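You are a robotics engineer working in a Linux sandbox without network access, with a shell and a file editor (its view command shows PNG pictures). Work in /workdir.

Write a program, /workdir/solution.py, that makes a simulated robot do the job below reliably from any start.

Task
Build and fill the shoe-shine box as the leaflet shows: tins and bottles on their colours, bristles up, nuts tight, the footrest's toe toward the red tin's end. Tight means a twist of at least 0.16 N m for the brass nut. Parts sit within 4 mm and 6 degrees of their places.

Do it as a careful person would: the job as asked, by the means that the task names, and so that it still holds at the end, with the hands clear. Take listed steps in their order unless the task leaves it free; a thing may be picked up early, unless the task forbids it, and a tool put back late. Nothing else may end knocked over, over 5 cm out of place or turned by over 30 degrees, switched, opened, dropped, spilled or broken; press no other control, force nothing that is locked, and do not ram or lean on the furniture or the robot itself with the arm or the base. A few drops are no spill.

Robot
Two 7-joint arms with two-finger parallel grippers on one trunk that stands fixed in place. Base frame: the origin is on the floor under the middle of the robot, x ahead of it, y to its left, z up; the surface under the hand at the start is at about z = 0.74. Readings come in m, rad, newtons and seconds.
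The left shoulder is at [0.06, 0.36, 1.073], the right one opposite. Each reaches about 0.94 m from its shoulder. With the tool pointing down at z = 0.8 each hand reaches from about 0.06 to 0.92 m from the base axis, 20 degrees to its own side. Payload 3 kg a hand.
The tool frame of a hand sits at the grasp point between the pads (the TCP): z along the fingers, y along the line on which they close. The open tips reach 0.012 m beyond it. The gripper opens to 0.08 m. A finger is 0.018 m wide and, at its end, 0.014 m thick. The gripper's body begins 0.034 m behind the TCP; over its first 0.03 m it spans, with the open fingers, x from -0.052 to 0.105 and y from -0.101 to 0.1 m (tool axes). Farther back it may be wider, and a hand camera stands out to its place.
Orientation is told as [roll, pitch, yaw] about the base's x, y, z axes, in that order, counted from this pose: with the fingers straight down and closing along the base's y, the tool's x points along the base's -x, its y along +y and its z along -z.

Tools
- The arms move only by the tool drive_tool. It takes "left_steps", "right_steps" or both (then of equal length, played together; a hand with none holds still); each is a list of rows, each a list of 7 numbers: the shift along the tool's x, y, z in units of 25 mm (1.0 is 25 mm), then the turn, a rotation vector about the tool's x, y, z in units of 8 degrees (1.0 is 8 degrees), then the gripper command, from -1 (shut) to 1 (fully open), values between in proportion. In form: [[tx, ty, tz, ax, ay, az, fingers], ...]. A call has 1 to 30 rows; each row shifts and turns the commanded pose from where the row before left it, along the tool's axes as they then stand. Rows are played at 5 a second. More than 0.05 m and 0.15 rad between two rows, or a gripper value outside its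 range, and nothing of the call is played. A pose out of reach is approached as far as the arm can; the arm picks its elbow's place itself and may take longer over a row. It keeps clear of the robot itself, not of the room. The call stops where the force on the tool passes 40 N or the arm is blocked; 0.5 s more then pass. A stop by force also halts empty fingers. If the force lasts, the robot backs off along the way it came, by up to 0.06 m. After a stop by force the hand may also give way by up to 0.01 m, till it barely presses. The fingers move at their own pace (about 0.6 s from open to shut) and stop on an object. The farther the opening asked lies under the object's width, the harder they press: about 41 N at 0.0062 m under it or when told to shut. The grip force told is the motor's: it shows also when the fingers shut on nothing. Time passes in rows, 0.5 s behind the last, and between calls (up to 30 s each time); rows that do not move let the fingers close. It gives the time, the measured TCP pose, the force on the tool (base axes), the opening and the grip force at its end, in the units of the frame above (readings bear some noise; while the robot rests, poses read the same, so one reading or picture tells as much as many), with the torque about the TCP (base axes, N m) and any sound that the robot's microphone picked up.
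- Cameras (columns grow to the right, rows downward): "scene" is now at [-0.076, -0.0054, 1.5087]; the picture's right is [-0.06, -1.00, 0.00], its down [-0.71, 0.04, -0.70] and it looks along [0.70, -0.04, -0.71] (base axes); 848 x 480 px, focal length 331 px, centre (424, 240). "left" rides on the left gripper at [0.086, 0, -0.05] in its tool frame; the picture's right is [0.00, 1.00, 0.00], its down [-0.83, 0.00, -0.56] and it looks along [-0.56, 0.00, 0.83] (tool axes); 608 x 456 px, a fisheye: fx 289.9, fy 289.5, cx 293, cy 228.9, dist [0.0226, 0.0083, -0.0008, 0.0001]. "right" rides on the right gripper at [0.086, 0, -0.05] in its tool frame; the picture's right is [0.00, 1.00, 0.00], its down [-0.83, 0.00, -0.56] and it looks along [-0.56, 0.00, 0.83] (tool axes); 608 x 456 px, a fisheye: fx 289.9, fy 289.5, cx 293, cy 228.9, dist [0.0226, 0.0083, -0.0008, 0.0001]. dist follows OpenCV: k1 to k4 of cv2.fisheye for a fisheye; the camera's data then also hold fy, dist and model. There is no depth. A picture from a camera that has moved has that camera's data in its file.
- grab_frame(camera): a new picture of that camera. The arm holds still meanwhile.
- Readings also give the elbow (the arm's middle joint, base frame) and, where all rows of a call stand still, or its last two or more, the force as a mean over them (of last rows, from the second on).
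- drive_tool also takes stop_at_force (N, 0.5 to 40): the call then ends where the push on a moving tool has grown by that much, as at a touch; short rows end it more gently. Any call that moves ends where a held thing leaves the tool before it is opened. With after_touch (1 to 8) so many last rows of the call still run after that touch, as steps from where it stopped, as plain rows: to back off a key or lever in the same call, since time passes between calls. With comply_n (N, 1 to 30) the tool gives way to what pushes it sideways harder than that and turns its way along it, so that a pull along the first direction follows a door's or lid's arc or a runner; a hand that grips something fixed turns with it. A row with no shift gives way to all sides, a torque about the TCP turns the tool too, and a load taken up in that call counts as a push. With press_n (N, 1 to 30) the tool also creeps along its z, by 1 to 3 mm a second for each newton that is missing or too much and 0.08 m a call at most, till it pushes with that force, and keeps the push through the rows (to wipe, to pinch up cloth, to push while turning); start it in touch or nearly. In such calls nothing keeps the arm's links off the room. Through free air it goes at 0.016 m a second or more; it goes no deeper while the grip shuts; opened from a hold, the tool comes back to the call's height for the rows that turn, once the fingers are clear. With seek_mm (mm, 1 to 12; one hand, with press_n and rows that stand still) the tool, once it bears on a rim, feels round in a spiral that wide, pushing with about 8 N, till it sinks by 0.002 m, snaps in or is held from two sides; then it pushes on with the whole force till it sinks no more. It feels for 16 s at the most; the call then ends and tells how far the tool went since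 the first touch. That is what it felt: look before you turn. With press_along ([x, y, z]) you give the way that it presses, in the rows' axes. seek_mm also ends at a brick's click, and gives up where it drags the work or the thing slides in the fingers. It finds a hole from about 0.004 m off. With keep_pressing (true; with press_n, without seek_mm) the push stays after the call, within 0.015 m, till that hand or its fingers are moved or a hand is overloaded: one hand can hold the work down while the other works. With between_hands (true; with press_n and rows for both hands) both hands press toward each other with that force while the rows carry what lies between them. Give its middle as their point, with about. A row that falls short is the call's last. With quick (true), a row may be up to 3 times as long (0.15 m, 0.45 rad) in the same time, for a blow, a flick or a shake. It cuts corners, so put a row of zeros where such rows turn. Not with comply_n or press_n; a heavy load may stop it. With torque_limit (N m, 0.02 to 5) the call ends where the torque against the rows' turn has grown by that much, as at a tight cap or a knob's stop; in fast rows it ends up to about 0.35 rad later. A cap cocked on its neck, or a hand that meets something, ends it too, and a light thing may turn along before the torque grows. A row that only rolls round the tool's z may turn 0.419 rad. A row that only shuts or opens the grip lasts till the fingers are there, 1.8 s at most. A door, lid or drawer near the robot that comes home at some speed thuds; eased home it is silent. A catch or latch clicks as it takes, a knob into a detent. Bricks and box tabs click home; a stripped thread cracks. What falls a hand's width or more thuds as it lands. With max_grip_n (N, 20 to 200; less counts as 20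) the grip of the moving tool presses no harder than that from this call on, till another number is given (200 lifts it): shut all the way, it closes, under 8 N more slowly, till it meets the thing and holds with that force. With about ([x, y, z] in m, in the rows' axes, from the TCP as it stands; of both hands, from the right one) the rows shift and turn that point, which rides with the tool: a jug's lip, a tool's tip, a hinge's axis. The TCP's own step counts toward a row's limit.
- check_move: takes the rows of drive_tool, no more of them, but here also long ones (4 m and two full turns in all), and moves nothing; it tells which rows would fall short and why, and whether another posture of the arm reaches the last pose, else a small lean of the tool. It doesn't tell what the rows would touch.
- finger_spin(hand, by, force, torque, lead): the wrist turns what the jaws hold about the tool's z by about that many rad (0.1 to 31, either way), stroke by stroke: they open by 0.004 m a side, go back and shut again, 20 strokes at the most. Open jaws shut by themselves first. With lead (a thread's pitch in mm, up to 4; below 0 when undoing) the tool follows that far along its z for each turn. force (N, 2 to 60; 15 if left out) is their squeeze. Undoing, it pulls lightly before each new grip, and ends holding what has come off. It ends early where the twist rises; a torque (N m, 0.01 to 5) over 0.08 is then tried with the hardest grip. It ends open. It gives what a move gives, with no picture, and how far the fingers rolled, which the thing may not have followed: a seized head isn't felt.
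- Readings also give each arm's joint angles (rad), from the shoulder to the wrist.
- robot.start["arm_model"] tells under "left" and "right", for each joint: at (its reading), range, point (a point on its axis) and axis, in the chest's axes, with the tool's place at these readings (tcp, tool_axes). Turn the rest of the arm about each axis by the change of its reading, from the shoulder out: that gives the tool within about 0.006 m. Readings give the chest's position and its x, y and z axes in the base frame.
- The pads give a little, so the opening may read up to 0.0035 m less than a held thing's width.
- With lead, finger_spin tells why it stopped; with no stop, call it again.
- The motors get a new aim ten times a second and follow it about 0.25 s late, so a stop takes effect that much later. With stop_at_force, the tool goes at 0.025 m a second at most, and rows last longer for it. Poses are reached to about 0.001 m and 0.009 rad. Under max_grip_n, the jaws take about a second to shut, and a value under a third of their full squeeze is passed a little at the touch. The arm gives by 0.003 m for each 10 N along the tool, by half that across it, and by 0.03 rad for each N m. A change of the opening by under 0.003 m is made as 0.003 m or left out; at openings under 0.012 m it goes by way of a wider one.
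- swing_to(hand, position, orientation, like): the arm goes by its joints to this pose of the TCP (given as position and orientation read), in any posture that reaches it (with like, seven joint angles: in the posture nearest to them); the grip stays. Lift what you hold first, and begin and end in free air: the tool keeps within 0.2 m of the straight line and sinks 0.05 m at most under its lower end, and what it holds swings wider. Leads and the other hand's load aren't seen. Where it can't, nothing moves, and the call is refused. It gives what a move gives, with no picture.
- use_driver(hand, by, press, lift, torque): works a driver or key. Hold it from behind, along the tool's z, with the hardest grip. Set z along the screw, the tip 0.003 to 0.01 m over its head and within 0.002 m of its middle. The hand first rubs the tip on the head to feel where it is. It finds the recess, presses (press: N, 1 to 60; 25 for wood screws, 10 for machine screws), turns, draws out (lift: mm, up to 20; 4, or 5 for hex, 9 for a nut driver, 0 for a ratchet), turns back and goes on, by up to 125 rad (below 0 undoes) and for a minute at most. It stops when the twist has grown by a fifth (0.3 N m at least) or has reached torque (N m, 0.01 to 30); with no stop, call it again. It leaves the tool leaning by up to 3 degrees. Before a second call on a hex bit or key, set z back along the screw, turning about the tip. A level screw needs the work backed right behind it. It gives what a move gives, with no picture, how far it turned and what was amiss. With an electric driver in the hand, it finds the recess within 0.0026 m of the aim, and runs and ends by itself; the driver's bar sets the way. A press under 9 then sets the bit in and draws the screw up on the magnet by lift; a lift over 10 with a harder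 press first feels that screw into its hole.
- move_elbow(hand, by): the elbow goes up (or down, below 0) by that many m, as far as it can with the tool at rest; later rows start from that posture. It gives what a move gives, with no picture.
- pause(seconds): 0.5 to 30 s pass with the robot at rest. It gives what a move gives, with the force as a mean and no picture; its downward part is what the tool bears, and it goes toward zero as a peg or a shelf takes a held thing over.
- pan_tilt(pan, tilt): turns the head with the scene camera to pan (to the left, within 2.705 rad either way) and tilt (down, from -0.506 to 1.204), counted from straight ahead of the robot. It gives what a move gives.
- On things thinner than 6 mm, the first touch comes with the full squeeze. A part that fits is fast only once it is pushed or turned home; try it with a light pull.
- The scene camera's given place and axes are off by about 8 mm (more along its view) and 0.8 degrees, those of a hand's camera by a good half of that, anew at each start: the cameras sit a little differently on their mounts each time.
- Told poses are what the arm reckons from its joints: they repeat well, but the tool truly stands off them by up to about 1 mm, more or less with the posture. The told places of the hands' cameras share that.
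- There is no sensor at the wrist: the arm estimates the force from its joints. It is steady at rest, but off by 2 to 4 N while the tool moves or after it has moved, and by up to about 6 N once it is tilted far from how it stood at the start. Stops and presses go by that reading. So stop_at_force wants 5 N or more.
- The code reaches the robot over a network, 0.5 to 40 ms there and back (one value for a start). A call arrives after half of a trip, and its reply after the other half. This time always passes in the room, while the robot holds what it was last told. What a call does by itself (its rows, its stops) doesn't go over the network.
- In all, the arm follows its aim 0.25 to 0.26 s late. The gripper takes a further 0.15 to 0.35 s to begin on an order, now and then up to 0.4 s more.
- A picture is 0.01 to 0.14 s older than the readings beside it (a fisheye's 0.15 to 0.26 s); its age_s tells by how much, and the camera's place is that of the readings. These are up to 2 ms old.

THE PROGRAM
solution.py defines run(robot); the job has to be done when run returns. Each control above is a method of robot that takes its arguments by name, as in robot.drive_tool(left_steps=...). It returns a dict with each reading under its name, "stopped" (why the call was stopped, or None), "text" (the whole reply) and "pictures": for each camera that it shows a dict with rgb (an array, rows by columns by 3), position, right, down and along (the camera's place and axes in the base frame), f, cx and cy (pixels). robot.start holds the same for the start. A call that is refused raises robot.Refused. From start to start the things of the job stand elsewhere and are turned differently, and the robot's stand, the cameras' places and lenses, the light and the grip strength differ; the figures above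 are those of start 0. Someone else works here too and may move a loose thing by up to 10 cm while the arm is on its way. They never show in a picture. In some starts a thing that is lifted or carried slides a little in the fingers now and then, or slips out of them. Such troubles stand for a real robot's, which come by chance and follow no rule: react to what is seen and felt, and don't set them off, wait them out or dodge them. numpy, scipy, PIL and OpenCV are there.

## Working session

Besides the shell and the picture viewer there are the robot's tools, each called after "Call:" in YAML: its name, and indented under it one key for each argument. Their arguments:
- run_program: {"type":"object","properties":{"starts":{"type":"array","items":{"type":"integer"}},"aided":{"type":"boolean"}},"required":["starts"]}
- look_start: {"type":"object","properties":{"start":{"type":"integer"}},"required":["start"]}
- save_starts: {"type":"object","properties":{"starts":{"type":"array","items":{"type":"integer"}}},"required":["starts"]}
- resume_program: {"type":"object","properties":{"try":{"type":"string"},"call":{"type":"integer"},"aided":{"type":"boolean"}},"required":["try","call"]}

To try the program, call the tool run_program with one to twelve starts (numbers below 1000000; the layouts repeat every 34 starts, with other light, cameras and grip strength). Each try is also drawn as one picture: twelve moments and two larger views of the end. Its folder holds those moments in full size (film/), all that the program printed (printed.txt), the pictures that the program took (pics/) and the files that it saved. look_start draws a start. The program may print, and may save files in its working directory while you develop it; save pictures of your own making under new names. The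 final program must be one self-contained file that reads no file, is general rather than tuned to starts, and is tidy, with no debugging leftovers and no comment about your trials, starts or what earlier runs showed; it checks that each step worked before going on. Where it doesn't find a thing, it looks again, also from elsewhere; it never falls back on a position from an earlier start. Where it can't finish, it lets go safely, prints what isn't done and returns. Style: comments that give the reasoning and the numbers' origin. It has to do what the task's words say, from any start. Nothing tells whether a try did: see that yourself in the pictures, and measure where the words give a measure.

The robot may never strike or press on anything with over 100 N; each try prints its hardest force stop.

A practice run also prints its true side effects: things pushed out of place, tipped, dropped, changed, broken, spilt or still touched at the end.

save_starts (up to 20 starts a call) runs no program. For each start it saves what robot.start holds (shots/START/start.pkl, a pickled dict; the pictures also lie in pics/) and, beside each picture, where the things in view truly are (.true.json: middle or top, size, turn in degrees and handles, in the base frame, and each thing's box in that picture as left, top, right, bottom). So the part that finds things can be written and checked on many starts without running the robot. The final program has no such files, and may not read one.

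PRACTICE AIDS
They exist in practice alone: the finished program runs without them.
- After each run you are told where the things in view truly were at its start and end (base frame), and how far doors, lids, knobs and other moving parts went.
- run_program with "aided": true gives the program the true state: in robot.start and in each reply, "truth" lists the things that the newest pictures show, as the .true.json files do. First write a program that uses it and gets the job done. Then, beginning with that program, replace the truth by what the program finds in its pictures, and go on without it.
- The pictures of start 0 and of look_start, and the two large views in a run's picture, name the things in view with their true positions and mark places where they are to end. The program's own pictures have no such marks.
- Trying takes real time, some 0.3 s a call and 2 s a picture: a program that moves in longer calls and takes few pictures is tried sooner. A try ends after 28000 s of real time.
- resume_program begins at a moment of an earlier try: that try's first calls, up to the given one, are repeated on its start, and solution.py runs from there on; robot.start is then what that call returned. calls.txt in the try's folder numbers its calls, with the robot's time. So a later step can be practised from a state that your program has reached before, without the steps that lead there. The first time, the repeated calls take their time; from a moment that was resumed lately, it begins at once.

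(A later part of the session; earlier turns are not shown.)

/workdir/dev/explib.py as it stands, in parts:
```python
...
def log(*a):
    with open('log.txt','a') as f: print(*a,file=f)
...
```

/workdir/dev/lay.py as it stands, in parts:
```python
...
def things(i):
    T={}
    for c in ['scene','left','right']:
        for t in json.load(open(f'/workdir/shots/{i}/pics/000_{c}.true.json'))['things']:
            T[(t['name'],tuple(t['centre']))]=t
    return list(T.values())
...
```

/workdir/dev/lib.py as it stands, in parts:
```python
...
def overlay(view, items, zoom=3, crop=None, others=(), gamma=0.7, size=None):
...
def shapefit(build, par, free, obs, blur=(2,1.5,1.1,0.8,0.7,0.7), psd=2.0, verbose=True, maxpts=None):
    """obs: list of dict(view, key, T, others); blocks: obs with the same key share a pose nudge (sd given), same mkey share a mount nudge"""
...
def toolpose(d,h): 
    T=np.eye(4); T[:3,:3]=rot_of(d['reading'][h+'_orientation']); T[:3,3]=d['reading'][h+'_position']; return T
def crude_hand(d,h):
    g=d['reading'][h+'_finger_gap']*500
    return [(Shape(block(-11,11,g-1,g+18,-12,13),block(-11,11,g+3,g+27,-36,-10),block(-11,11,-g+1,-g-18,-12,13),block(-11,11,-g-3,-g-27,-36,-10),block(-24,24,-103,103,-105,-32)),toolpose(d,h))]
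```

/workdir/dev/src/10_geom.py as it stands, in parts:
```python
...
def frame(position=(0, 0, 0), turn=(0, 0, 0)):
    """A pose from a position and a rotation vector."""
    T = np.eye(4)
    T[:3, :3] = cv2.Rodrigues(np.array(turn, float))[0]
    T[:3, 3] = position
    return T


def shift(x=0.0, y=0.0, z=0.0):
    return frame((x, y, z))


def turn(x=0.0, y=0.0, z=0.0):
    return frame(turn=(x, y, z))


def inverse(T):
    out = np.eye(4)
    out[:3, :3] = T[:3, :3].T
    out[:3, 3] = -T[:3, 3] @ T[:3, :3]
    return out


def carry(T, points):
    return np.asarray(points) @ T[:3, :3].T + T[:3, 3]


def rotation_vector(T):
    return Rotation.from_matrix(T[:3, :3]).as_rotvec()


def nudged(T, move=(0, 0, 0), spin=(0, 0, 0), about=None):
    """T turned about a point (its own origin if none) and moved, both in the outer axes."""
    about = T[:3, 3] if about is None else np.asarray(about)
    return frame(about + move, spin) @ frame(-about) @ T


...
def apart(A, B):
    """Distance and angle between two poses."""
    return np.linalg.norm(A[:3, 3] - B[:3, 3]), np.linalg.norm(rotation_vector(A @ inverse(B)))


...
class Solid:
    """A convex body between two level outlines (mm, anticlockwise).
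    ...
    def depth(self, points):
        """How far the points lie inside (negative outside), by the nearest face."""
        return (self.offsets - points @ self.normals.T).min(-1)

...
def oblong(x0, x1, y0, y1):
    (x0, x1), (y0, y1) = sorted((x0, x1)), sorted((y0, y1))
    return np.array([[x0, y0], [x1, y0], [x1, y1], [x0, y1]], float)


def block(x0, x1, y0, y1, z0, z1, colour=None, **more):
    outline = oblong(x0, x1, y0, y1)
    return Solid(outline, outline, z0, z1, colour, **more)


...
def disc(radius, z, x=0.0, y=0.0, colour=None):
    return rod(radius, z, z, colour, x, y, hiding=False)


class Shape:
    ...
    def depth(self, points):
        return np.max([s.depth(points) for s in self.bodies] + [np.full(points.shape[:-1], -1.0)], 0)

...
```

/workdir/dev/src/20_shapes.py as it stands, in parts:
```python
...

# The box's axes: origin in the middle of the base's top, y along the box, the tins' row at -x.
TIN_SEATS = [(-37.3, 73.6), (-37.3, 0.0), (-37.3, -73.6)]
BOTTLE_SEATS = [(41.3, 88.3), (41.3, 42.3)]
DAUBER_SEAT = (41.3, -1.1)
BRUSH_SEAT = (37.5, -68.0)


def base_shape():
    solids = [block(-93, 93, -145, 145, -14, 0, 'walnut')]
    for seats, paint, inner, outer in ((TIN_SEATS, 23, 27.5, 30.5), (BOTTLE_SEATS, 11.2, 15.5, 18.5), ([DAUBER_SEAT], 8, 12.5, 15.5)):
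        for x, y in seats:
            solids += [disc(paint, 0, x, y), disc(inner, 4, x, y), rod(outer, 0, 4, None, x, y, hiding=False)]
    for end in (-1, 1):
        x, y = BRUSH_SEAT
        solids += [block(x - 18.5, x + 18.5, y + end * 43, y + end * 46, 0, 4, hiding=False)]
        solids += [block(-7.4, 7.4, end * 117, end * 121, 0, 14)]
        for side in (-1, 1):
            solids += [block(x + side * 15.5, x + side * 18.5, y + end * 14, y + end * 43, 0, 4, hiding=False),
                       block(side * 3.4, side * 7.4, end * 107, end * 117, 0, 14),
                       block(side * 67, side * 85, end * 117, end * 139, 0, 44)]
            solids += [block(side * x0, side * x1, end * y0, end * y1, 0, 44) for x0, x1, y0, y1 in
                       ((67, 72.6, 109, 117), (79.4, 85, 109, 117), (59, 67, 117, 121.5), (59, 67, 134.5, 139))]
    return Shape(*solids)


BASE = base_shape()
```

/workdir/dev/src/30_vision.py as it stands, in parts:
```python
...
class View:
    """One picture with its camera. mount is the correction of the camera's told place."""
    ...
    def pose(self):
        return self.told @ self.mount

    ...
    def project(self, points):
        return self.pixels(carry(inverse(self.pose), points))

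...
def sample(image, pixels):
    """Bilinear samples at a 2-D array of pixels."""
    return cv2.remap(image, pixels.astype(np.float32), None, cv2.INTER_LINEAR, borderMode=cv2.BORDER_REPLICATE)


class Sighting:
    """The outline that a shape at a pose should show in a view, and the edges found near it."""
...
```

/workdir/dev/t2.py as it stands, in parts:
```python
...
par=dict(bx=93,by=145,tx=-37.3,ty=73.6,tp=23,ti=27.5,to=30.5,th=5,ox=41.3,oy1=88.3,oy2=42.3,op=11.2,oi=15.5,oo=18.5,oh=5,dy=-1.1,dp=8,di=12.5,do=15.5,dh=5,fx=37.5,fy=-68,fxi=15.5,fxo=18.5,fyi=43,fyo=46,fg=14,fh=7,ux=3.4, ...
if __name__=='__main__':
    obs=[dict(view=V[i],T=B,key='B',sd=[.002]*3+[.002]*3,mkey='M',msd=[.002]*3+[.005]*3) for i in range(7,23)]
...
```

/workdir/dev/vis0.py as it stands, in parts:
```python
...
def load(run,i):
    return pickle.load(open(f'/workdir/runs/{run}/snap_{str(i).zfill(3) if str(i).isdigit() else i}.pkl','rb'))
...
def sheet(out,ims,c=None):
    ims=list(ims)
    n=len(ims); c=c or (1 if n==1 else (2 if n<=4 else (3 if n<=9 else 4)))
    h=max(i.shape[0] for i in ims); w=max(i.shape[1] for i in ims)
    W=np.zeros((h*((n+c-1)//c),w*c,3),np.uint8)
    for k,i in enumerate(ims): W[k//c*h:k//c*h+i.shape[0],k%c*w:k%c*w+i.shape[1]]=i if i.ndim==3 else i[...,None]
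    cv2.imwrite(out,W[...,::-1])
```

View /tmp/a.png

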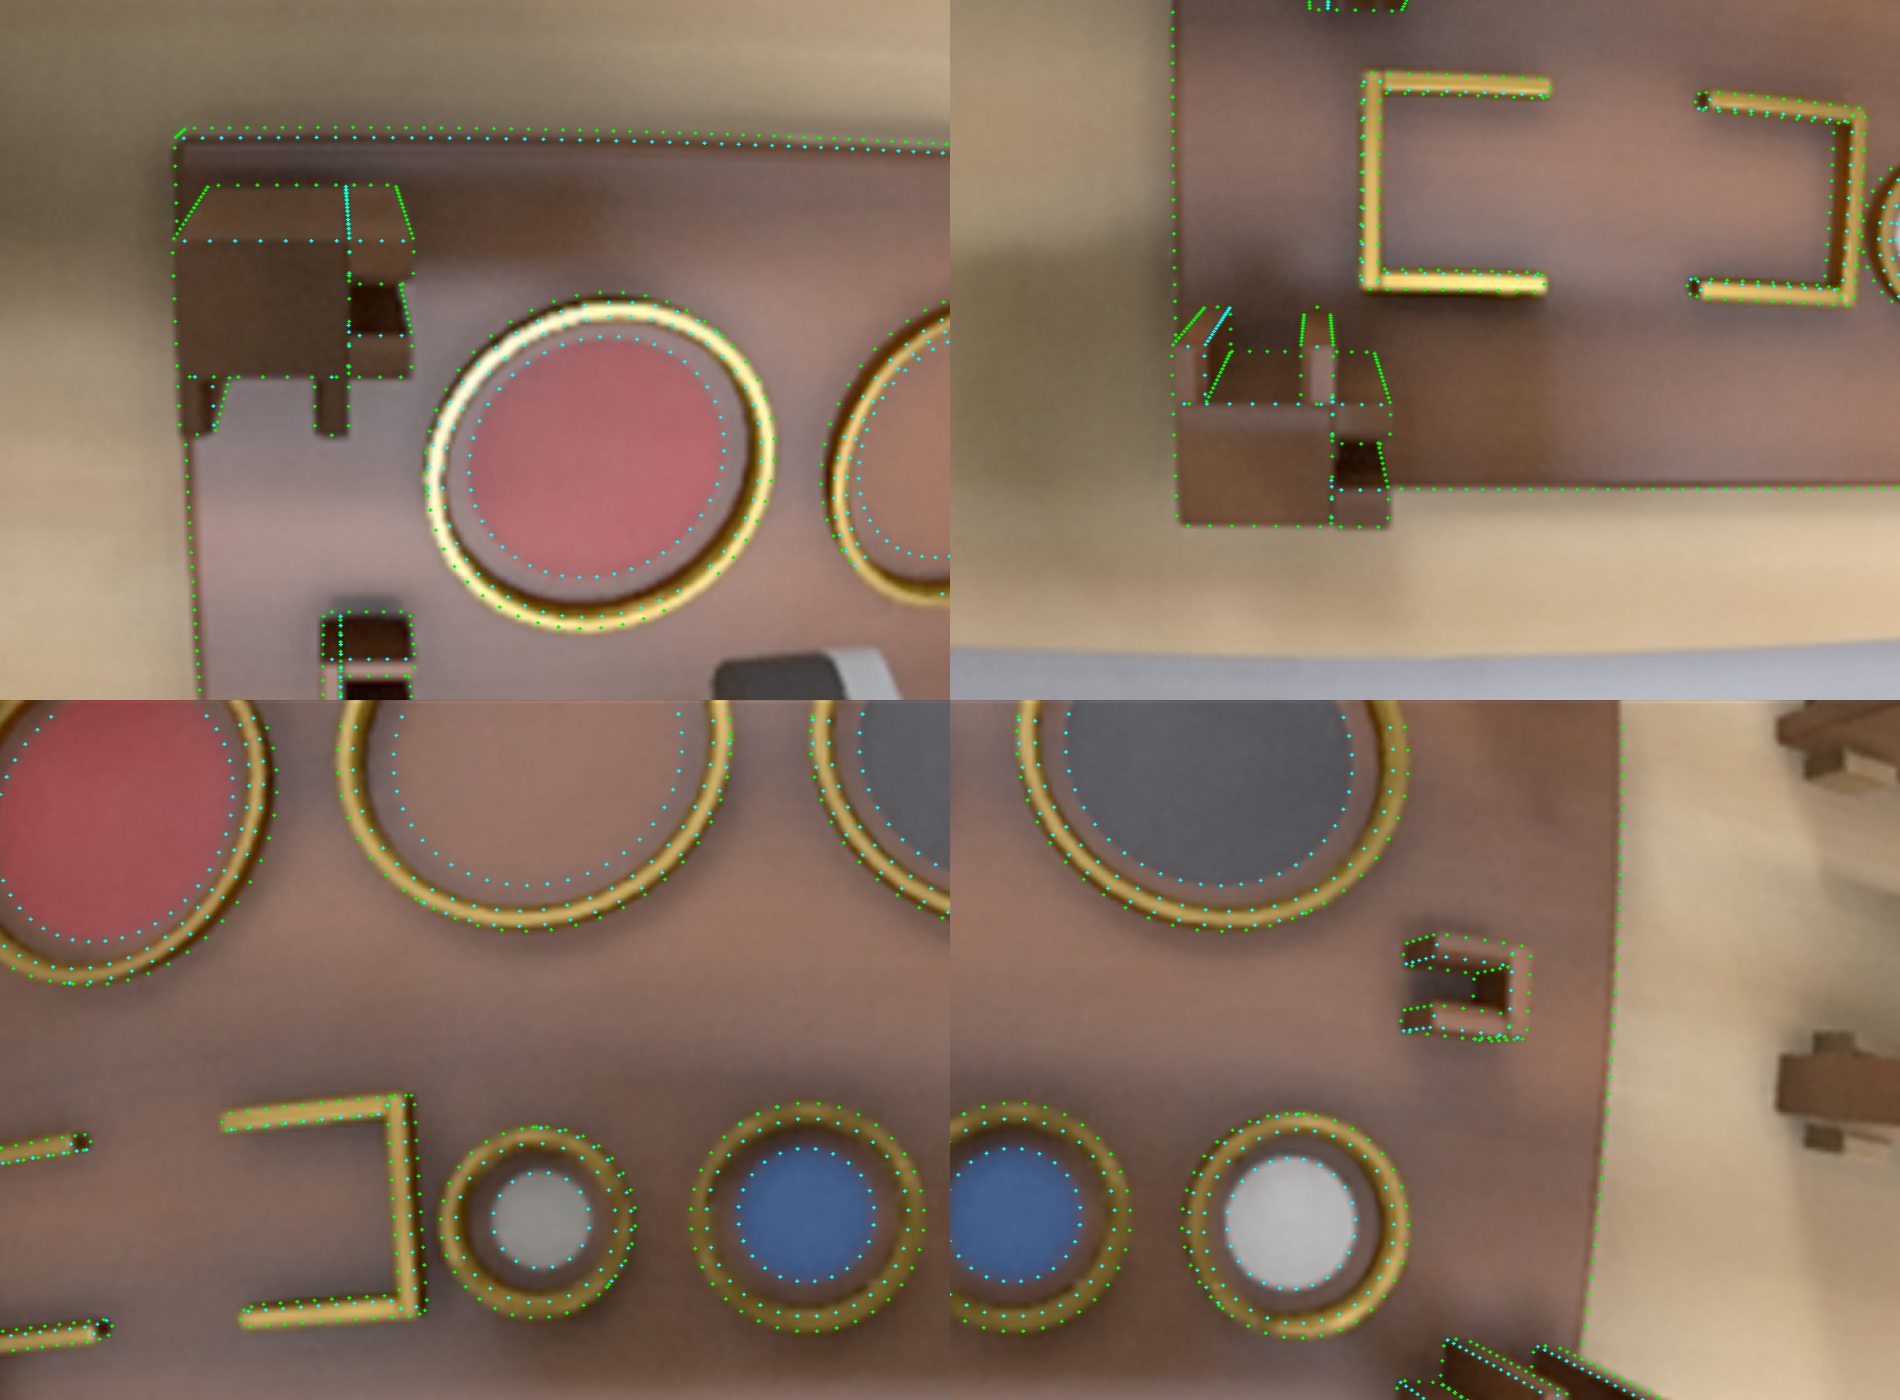

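```bash
cd /workdir/dev; python3 - <<'EOF'
s=open('src/20_shapes.py').read()
i=s.index("# The box's axes")
s=s[:i]+'''# The box's axes: origin in the middle of the base's top, y along the box, the tins' row at -x.
SEATS = {'black tin': (-37, 73), 'brown tin': (-37, 0), 'red tin': (-37, -73),
         'white bottle': (41, 88), 'blue bottle': (41, 42), 'dauber': (41, -1), 'brush': (37, -66.5)}
RING_HEIGHT, FRAME_HEIGHT, FORK_HEIGHT, POST_HEIGHT = 6.3, 7, 16, 42


def base_shape():
    solids = [block(-92.4, 92.4, -144.2, 144.2, -14, 0, 'walnut')]
    for name, paint, colour in (('black tin', 23, 'black'), ('brown tin', 23, 'brown'), ('red tin', 23, 'red'),
                                ('white bottle', 11, 'white'), ('blue bottle', 11, 'blue'), ('dauber', 8, 'felt')):
        x, y = SEATS[name]
        solids += [rod(paint + 7.4, 0, RING_HEIGHT, None, x, y, hiding=False), disc(paint + 5, RING_HEIGHT, x, y),
                   disc(paint, 0.6, x, y, colour)]
    x, y = SEATS['brush']
    for end in (-1, 1):
        solids += [block(x - 18, x + 18, y + end * 42.7, y + end * 45.3, 0, FRAME_HEIGHT),
                   block(-7.4, 7.4, end * 117.6, end * 120.8, 0, FORK_HEIGHT)]
        for side in (-1, 1):
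            solids += [block(x + side * 15.4, x + side * 18, y + end * 14.3, y + end * 42.7, 0, FRAME_HEIGHT),
                       block(side * 3.8, side * 7.4, end * 105.2, end * 117.6, 0, FORK_HEIGHT)]
            # A corner post, and the cheeks of its slots for a side board and an end board.
            solids += [block(side * x0, side * x1, end * y0, end * y1, 0, POST_HEIGHT) for x0, x1, y0, y1 in
                       ((67.1, 84.9, 117, 138.9), (67.1, 72.6, 109.1, 117), (79.4, 84.9, 109.1, 117),
                        (59.1, 67.1, 117, 121.4), (59.1, 67.1, 134.5, 138.9))]
    return Shape(*solids)


BASE = base_shape()

# Colours as the cameras give them when the work board's beech reads as listed here.
PALETTE = {'beech': (185, 150, 105), 'walnut': (115, 70, 50), 'table': (135, 135, 142), 'black': (38, 36, 36), 'brown': (135, 80, 50),
           'red': (175, 45, 45), 'blue': (45, 80, 145), 'white': (200, 195, 185), 'felt': (135, 130, 115),
           'brass': (170, 125, 35), 'steel': (140, 140, 142), 'metal': (120, 100, 70)}
'''
open('src/20_shapes.py','w').write(s)
EOF
cat > src/35_base.py <<'EOF'
# ---------------------------------------------------------------------------
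# Finding the base, and with it the true places of the cameras
# ---------------------------------------------------------------------------


def level_grid(pose, x_range, y_range, cell):
    """Points on the x-y plane of a pose: rows run along x, columns along y."""
    x, y = np.meshgrid(np.arange(*x_range, cell), np.arange(*y_range, cell), indexing='ij')
    return carry(pose, np.stack([x, y, np.zeros_like(x)], -1))


def tints(rgb):
    """Brightness and two colour differences as logarithms, so that a colour cast only shifts them."""
    r, g, b = np.moveaxis(np.log(rgb + 15.0), -1, 0)
    return np.stack([g, 2 * (r - g), 2 * (g - b)], -1).astype(np.float32)


def match_base(view, guess, reach, yaws, cell):
    """Slides a drawing of the empty base over the view, flattened onto the guessed plane.

    Returns the correlation and the pose at the best match.
    """
    half = np.array([110, 160]) * MM
    plan = level_grid(np.eye(4), (-half[0], half[0]), (-half[1], half[1]), cell)
    drawing = np.tile(np.array(PALETTE['beech'], float), plan.shape[:2] + (1,))
    for solid in BASE.solids:
        if solid.colour:
            drawing[solid.depth(plan + UP * solid.corners[:, 2].max()) > -1e-6] = PALETTE[solid.colour]
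    best = (-1.0, guess)
    for yaw in yaws:
        plane = guess @ turn(z=yaw)
        grid = level_grid(plane, *[(-h - reach, h + reach) for h in half], cell)
        flat = tints(sample(view.smooth, view.project(grid)))
        clear = view.clear(grid.reshape(-1, 3)).reshape(grid.shape[:2])
        flat[~clear] = flat[clear].mean(0) if clear.any() else 0
        _, score, _, (column, row) = cv2.minMaxLoc(cv2.matchTemplate(flat, tints(drawing), cv2.TM_CCOEFF_NORMED))
        best = max(best, (score, plane @ shift(row * cell - reach, column * cell - reach)), key=lambda found: found[0])
    return best


def calibrate(views, guess):
    """Finds the base's pose and corrects the camera's mount, from views at several turns of one hand.

    An error of the mount turns with the hand while the base stays, which tells the two apart.
    Returns the pose and the share of the base's outline that lies on edges.
    """
    mount = views[0].mount
    spreads = np.r_[[20 * MM] * 3, 0.3 * DEG, 0.3 * DEG, 5 * DEG, [5 * MM] * 3, [0.5 * DEG] * 3]

    def placer(view, base):
        # Moving the camera by a step looks like moving the base by the opposite step.
        camera = view.pose
        return lambda x: camera @ inverse(frame(x[6:9], x[9:12])) @ inverse(camera) @ nudged(base, x[:3], x[3:6])

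    # First each view by itself, then the numbers that put the discs where most views showed them.
    marks = np.array([[x * MM, y * MM, 0] for x, y in SEATS.values()])
    alone = []
    for view in views:
        score, rough = match_base(view, guess, 50 * MM, np.array([-4, 0, 4]) * DEG, 2 * MM)
        x, _, support = fit([(view, BASE, lambda x: nudged(rough, x[:3], x[3:]))], [5 * MM] * 3 + [1 * DEG] * 3)
        if support > 0.25:
            alone.append((view, placer(view, guess), view.project(carry(nudged(rough, x[:3], x[3:]), marks))))
    if len(alone) < 3:
        return guess, 0.0
    x = spreads * least_squares(
        lambda x: np.concatenate([x] + [(view.project(carry(place(x * spreads), marks)) - pixels).ravel()
                                        for view, place, pixels in alone]), np.zeros(12), loss='soft_l1').x
    base = nudged(guess, x[:3], x[3:6])
    mount[:] = mount @ frame(x[6:9], x[9:12])
    x, _, support = fit([(view, BASE, placer(view, base)) for view in views], spreads / 3, blur=1.5)
    mount[:] = mount @ frame(x[6:9], x[9:12])
    return nudged(base, x[:3], x[3:6]), support
EOF
cat > src/00_head.py <<'EOF'
import cv2
import numpy as np
from scipy.optimize import least_squares
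from scipy.spatial.transform import Rotation

EOF
cat >> lib.py <<'EOF'
RUNS=['007_start6','007_start12']+['009_start%d'%i for i in (0,7,10,17,18,23,24,25)]+['010_start%d'%i for i in (2,9,16,22,30,33)]
def truth(run):
    from lay import things
    return things(int(run.split('start')[1])%34)
def truebase(run):
    c=[t for t in truth(run) if t['name']=='bridge board'][0]['centre']; return shift(c[0]+.16,c[1],.766)
def getview(run,name,M):
    d=load(run,name); h='left' if name[0] in 'lr' and not name.startswith('right') else 'right'
    v=View(d['pic'],M,crude_hand(d,h)); v.tool=toolpose(d,h); v.gap=d['reading'][h+'_finger_gap']; return v
EOF
cat > t3.py <<'EOF'
from lib import *
out={}
for run in RUNS:
    Bt=truebase(run); t=time.time()
    v=View(load(run,'scene')['pic'],np.eye(4))
    sc,G=match_base(v,shift(.7,-.05,.766),0.25,np.arange(-20,21,5)*DEG,4*MM)
    print(run,'scene %.2f'%sc,(G[:3,3]-Bt[:3,3])*1000,rotation_vector(G)[2]/DEG,'%.1fs'%(time.time()-t))
    for h in ('right','left'):
        M=np.eye(4); t=time.time()
        B,s=calibrate([getview(run,f'{h}_c{k}',M) for k in range(4)],G)
        print('   ',h,'%.2f'%s,((B[:3,3]-Bt[:3,3])*1000).round(2),(rotation_vector(B)/DEG).round(2),(M[:3,3]*1000).round(1),(rotation_vector(M)/DEG).round(2),'%.1fs'%(time.time()-t))
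        out[run,h]=(B,M)
pickle.dump(out,open('cal.pkl','wb'))
EOF
python3 t3.py
```

```text
007_start6 scene 0.58 [-11.   0.   0.] 0.0 0.1s
    right 0.57 [0.98 0.14 1.35] [ 0.06  0.11 -0.06] [4.2 2.8 9.8] [-0.04  0.28  0.05] 1.0s
    left 0.50 [-0.26  0.38  0.2 ] [ 0.11  0.1  -0.14] [-4.7  0.7  3.1] [ 0.    0.41 -0.12] 0.9s
007_start12 scene 0.58 [-25.   8.   0.] 0.0 0.1s
    right 0.48 [-0.53  1.67  0.6 ] [0.03 0.2  0.17] [-1.9  3.5 -2.5] [-0.72 -0.21  0.03] 0.9s
    left 0.54 [-0.12  0.6  -0.78] [ 0.16  0.09 -0.19] [ 1.7 -2.7  6.5] [-0.12 -0.09  0.46] 0.9s
009_start0 scene 0.60 [-13.  -4.   0.] 0.0 0.1s
    right 0.55 [-0.04  0.92  1.38] [-0.05  0.19  0.17] [ 4.7 -0.2  2.2] [-0.21  0.1  -0.28] 0.9s
    left 0.50 [-0.15  0.12 -0.88] [ 0.06  0.14 -0.  ] [ 2.1 -5.4 -6.5] [-0.47  0.12 -0.27] 0.9s
009_start7 scene 0.53 [-1.  6.  0.] 0.0 0.1s
    right 0.54 [1.22 0.36 1.9 ] [-0.04  0.1  -0.07] [-1.5  1.3 -5.2] [-0.34 -0.26 -0.16] 0.9s
    left 0.56 [ 0.45 -0.72  0.99] [ 0.02  0.07 -0.05] [-2.   0.6  4.8] [-0.36  0.12  0.13] 0.9s
009_start10 scene 0.49 [27.  2.  0.] 0.0 0.1s
    right 0.56 [-0.05  0.43  0.99] [-0.    0.06 -0.02] [1.4 2.7 1.6] [ 0.15  0.39 -0.26] 1.0s
    left 0.57 [0.45 0.3  0.16] [0.05 0.14 0.12] [ 3.4 -2.1  2.5] [-0.8  -0.26  0.12] 0.9s
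009_start17 scene 0.55 [-21.   2.   0.] 0.0 0.1s
    right 0.57 [ 1.17 -0.47  0.9 ] [ 0.03  0.13 -0.26] [ 4.6  0.2 -2.5] [0.16 0.2  0.25] 0.9s
    left 0.58 [-0.61 -0.59 -0.54] [-0.05  0.15  0.07] [ 2.7 -4.9 -2.8] [-0.09 -0.    0.11] 0.9s
009_start18 scene 0.56 [-17.  -6.   0.] 0.0 0.1s
    right 0.45 [-0.51 -0.27  1.32] [-0.08  0.15  0.3 ] [-2.7 -3.4 -1.7] [ 0.03  0.12 -0.32] 1.0s
    left 0.56 [ 0.    0.29 -0.73] [0.01 0.14 0.01] [-0.2 -0.9  5.4] [ 0.1  -0.02 -0.6 ] 1.0s
009_start23 scene 0.54 [-19.  24.   0.] 0.0 0.1s
    right 0.52 [ 1.13 -0.11  1.04] [-0.1   0.11  0.16] [-0.2  3.7 -6.2] [-0.25 -0.14 -0.32] 0.9s
    left 0.52 [-0.2  -0.42 -0.28] [ 0.03  0.16 -0.08] [ 0.3 -0.3  4.2] [ 0.12 -0.12  0.14] 1.0s
009_start24 scene 0.55 [ 3. 18.  0.] 0.0 0.1s
    right 0.58 [ 0.62 -1.32  0.28] [-0.15  0.16  0.27] [-0.   0.2 -2.2] [-0.29  0.08  0.4 ] 1.0s
    left 0.57 [ 0.05  0.67 -0.25] [0.08 0.09 0.07] [-1.7  4.4 -4.3] [-0.39 -0.05  0.31] 1.0s
009_start25 scene 0.59 [ -1. -10.   0.] 0.0 0.1s
    right 0.51 [ 1.21 -0.29  1.48] [-0.06  0.1   0.03] [-2.2 -2.  -0.4] [ 0.23  0.15 -0.11] 1.0s
    left 0.56 [ 0.11  0.33 -0.59] [ 0.22 -0.01 -0.75] [ 2.3  4.1 13.1] [-0.47 -0.47  0.57] 1.0s
010_start2 scene 0.57 [ 7. -2.  0.] 0.0 0.1s
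    right 0.59 [1.17 0.56 2.01] [-0.08  0.04  0.08] [-1.6  4.7 -8.4] [ 0.15 -0.03 -0.  ] 0.9s
    left 0.55 [ 0.03 -0.23 -0.29] [0.01 0.14 0.07] [-1.4 -2.7  0.6] [-0.21 -0.44 -0.27] 1.0s
010_start9 scene 0.62 [3. 4. 0.] 0.0 0.1s
    right 0.54 [-0.22 -0.27  1.06] [-0.1  0.1 -0.1] [ 0.1  3.5 -6.5] [0.31 0.19 0.14] 1.0s
    left 0.54 [ 0.08  0.08 -0.04] [ 0.05  0.09 -0.09] [0.9 0.8 0. ] [ 0.19 -0.29  0.19] 1.0s
010_start16 scene 0.49 [-1.  8.  0.] 0.0 0.1s
    right 0.59 [0.62 0.77 1.58] [0.01 0.06 0.23] [-1.5  6.5 -4.4] [ 0.06  0.12 -0.26] 1.0s
    left 0.48 [-0.46  0.36  0.13] [ 0.08  0.14 -0.13] [ 1.6 -0.6 -3.6] [-0.46 -0.21  0.06] 1.0s
010_start22 scene 0.60 [-9. 10.  0.] 0.0 0.1s
    right 0.53 [0.71 0.45 2.07] [-0.17  0.06  0.19] [-1.1 -0.5  2.2] [ 0.28 -0.3  -0.55] 1.0s
    left 0.57 [ 0.28 -1.16  0.87] [-0.06  0.1  -0.  ] [ 0.8  5.6 -2.5] [ 0.1  -0.08 -0.62] 0.9s
010_start30 scene 0.49 [23.  8.  0.] 0.0 0.1s
    right 0.52 [-0.74  1.18  1.07] [0.04 0.16 0.28] [0.4 0.1 5.4] [ 0.17  0.11 -0.43] 0.9s
    left 0.53 [0.01 0.14 0.8 ] [0.07 0.15 0.07] [-2.4  1.4  1.3] [0.06 0.1  0.12] 0.9s
010_start33 scene 0.55 [23. 10.  0.] 0.0 0.1s
    right 0.56 [0.33 0.62 0.42] [-0.07  0.13  0.35] [ 2.2 -4.7 -0.5] [-0.22  0.15 -0.28] 0.9s
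    left 0.45 [-0.9   0.13 -0.03] [ 0.09  0.24 -0.03] [ 3.8 -0.9 -4.3] [-0.3   0.06  0.27] 0.9s
```

```bash
cd /workdir/dev; cat >> lib.py <<'EOF'
NAMES={'small black polish tin':'black tin','small brown polish tin':'brown tin','small red polish tin':'red tin','white lotion bottle':'white bottle','blue lotion bottle':'blue bottle','round dauber':'dauber','buffing brush':'brush','bridge board':'bridge','cast footrest':'footrest','brass nut':'nut','pale divider':'divider','side board':'side board','end board':'end board'}
def calib(run,h='right'): return pickle.load(open('/workdir/dev/cal.pkl','rb'))[run,h]
def tpose(t,run,h='right'):
    B,_=calib(run,h); S=SHAPES[NAMES[t['name']]]
    return B@inverse(truebase(run))@frame(t['centre'],(0,0,t['yaw']*DEG))@frame(-S.centre)
EOF
cat > t4.py <<'EOF'
from lib import *
run='007_start6'; B,M=calib(run)
G={i:getview('008_start6','g%d'%i,M) for i in range(12)}
T={NAMES[t['name']]:tpose(t,run) for t in truth(run)}
ims=[]
for n,gs in (('dauber',(6,2,9)),('white bottle',(7,8)),('blue bottle',(0,10)),('brush',(8,9,3)),('red tin',(10,)),('brown tin',(11,)),('nut',(10,11,3)),('black tin',(5,))):
    for g in gs:
        S=SHAPES[n]; P=T[n]
        x,e,s=fit([(v,S,lambda x:nudged(P,x[:3],(0,0,x[3]))) for v in G.values()],[.002,.002,.0001,.02],3)
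        ims.append(overlay(G[g],[(S,nudged(P,x[:3],(0,0,x[3])))],size=(470,400)))
sheet('/tmp/a.png',ims)
EOF
python3 t4.py
```

```text
(no output)
```

View /tmp/a.png

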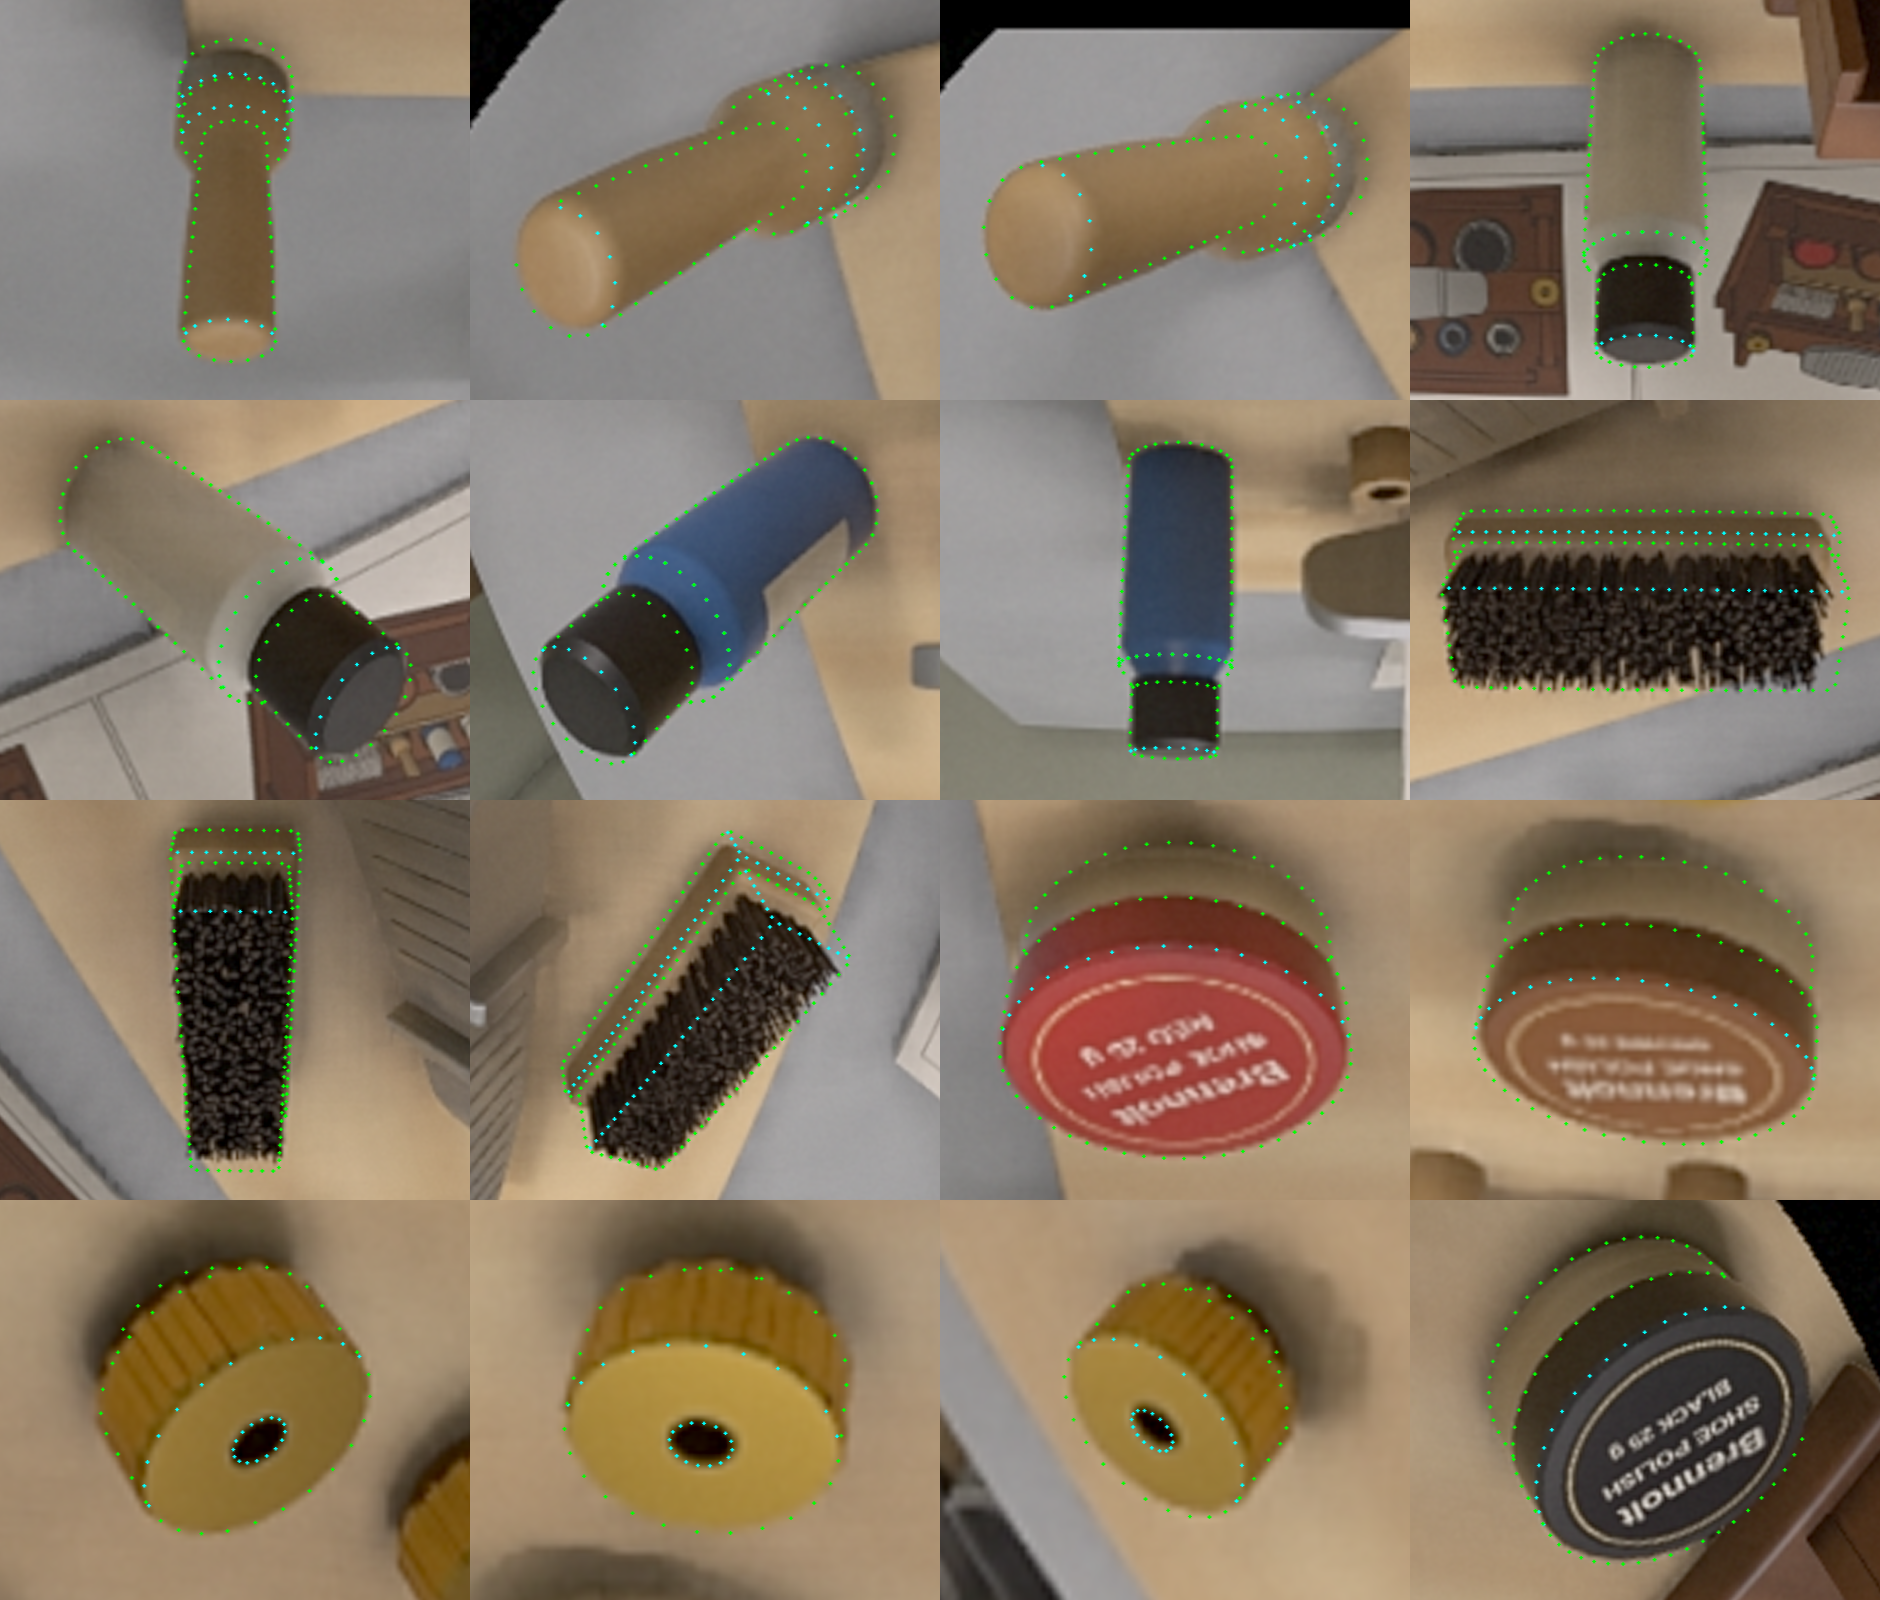

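```bash
cd /workdir/dev; cat > t5.py <<'EOF'
from lib import *
VV={}
for run in RUNS:
    B,M=calib(run); VV[run,'right']=[getview(run,n,M) for n in ('s0','s1','s2','s3','right_c0','right_c2')]
    B,M=calib(run,'left'); VV[run,'left']=[getview(run,n,M) for n in ('r0','r1','left_c0','left_c1','left_c2')]
VV['007_start6','right']+=[getview('008_start6','g%d'%i,calib('007_start6')[1]) for i in range(12)]
def gather(names,h='right'):
    obs=[]
    for run in RUNS:
        for k,t in enumerate(truth(run)):
            if NAMES[t['name']] in names and t['tilt']==0:
                T=tpose(t,run,h)
                oth=[(SHAPES[NAMES[u['name']]],tpose(u,run,h)) for u in truth(run) if u['centre']!=t['centre'] and u['tilt']==0 and np.linalg.norm(np.subtract(u['centre'],t['centre']))<0.2]
                obs+=[dict(view=v,T=T,key=(run,k),sd=[.001,.001,.0002,1e-4,1e-4,.01],others=oth,run=run) for v in VV[run,h]]
    return obs
def show(S,obs,n=4):
    o=sorted(obs,key=lambda o:-Sighting(o['view'],S,o['T'],o['others'],2).weights.sum()*.2/np.linalg.norm(o['view'].pose[:3,3]-o['T'][:3,3]))[:n]
    return [overlay(q['view'],[(S,q['T'])],size=(470,400)) for q in o]
if __name__=='__main__':
    ims=[]
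    for names,build,par in (
     (('black tin','red tin','brown tin'),lambda r0,r1,z1,z2:Shape(rod(r0,0,z1),rod(r1,z1,z2)),dict(r0=25,r1=26,z1=13,z2=22)),
     (('white bottle','blue bottle'),lambda r0,z0,z1,r1,z2,r2,z3:Shape(rod(r0,z0,z1),rod(r0,z1,z2,top=r1,rims=(False,False)),rod(r2,z2,z3)),dict(r0=14,z0=0.5,z1=53,r1=10,z2=61,r2=10.5,z3=77.5)),
     (('dauber',),lambda r0,z0,z1,r1,z2,r2,r3,z3:Shape(rod(r0,z0,z1),rod(r1,z1,z2),rod(r2,z2,z3,top=r3)),dict(r0=11,z0=1,z1=9,r1=10.5,z2=20,r2=7,r3=7.3,z3=57)),
     (('brush',),lambda a,b,z0,z1,c,d,e,f,z2:Shape(block(-a,a,-b,b,z0,z1),Solid(oblong(-c,c,-d,d),oblong(-e,e,-f,f),z1,z2)),dict(a=40,b=13.5,z0=1,z1=14,c=36,d=10,e=38,f=11.5,z2=32)),
     (('nut',),lambda r0,z0,r1,z1,r2:Shape(rod(r0,0,z0),rod(r1,z0,z1),disc(r2,z1)),dict(r0=8,z0=5,r1=13,z1=16,r2=3))):
        obs=gather(names); print(names,len(obs))
        par=shapefit(build,par,list(par),obs,blur=(1.2,.9,.7,.6,.5,.5))
        ims+=show(build(**par),obs)
    sheet('/tmp/a.png',ims)
EOF
time python3 t5.py
```

```text
('black tin', 'red tin', 'brown tin') 312
support 0.5 r0=25.01(0.04) r1=25.69(0.01) z1=10.83(0.06) z2=20.30(0.05)
('white bottle', 'blue bottle') 162
support 0.503 r0=13.73(0.02) z0=-0.07(0.11) z1=51.18(0.08) r1=9.16(0.48) z2=59.31(0.09) r2=10.74(0.03) z3=75.28(0.08)
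('dauber',) 78
support 0.352 r0=10.82(0.08) z0=0.26(0.23) z1=11.30(0.22) r1=11.04(0.06) z2=13.03(0.23) r2=7.08(0.11) r3=7.82(0.06) z3=56.21(0.14)
('brush',) 102
support 0.453 a=41.14(0.07) b=11.01(0.07) z0=-2.20(0.14) z1=15.51(0.12) c=36.42(0.09) d=10.70(0.08) e=37.14(0.06) f=11.33(0.05) z2=31.21(0.11)
('nut',) 210
support 0.584 r0=8.40(0.32) z0=4.22(0.13) r1=12.90(0.03) z1=14.71(0.08) r2=2.81(0.03)
real	0m20.308s
user	0m18.103s
sys	0m2.623s
```

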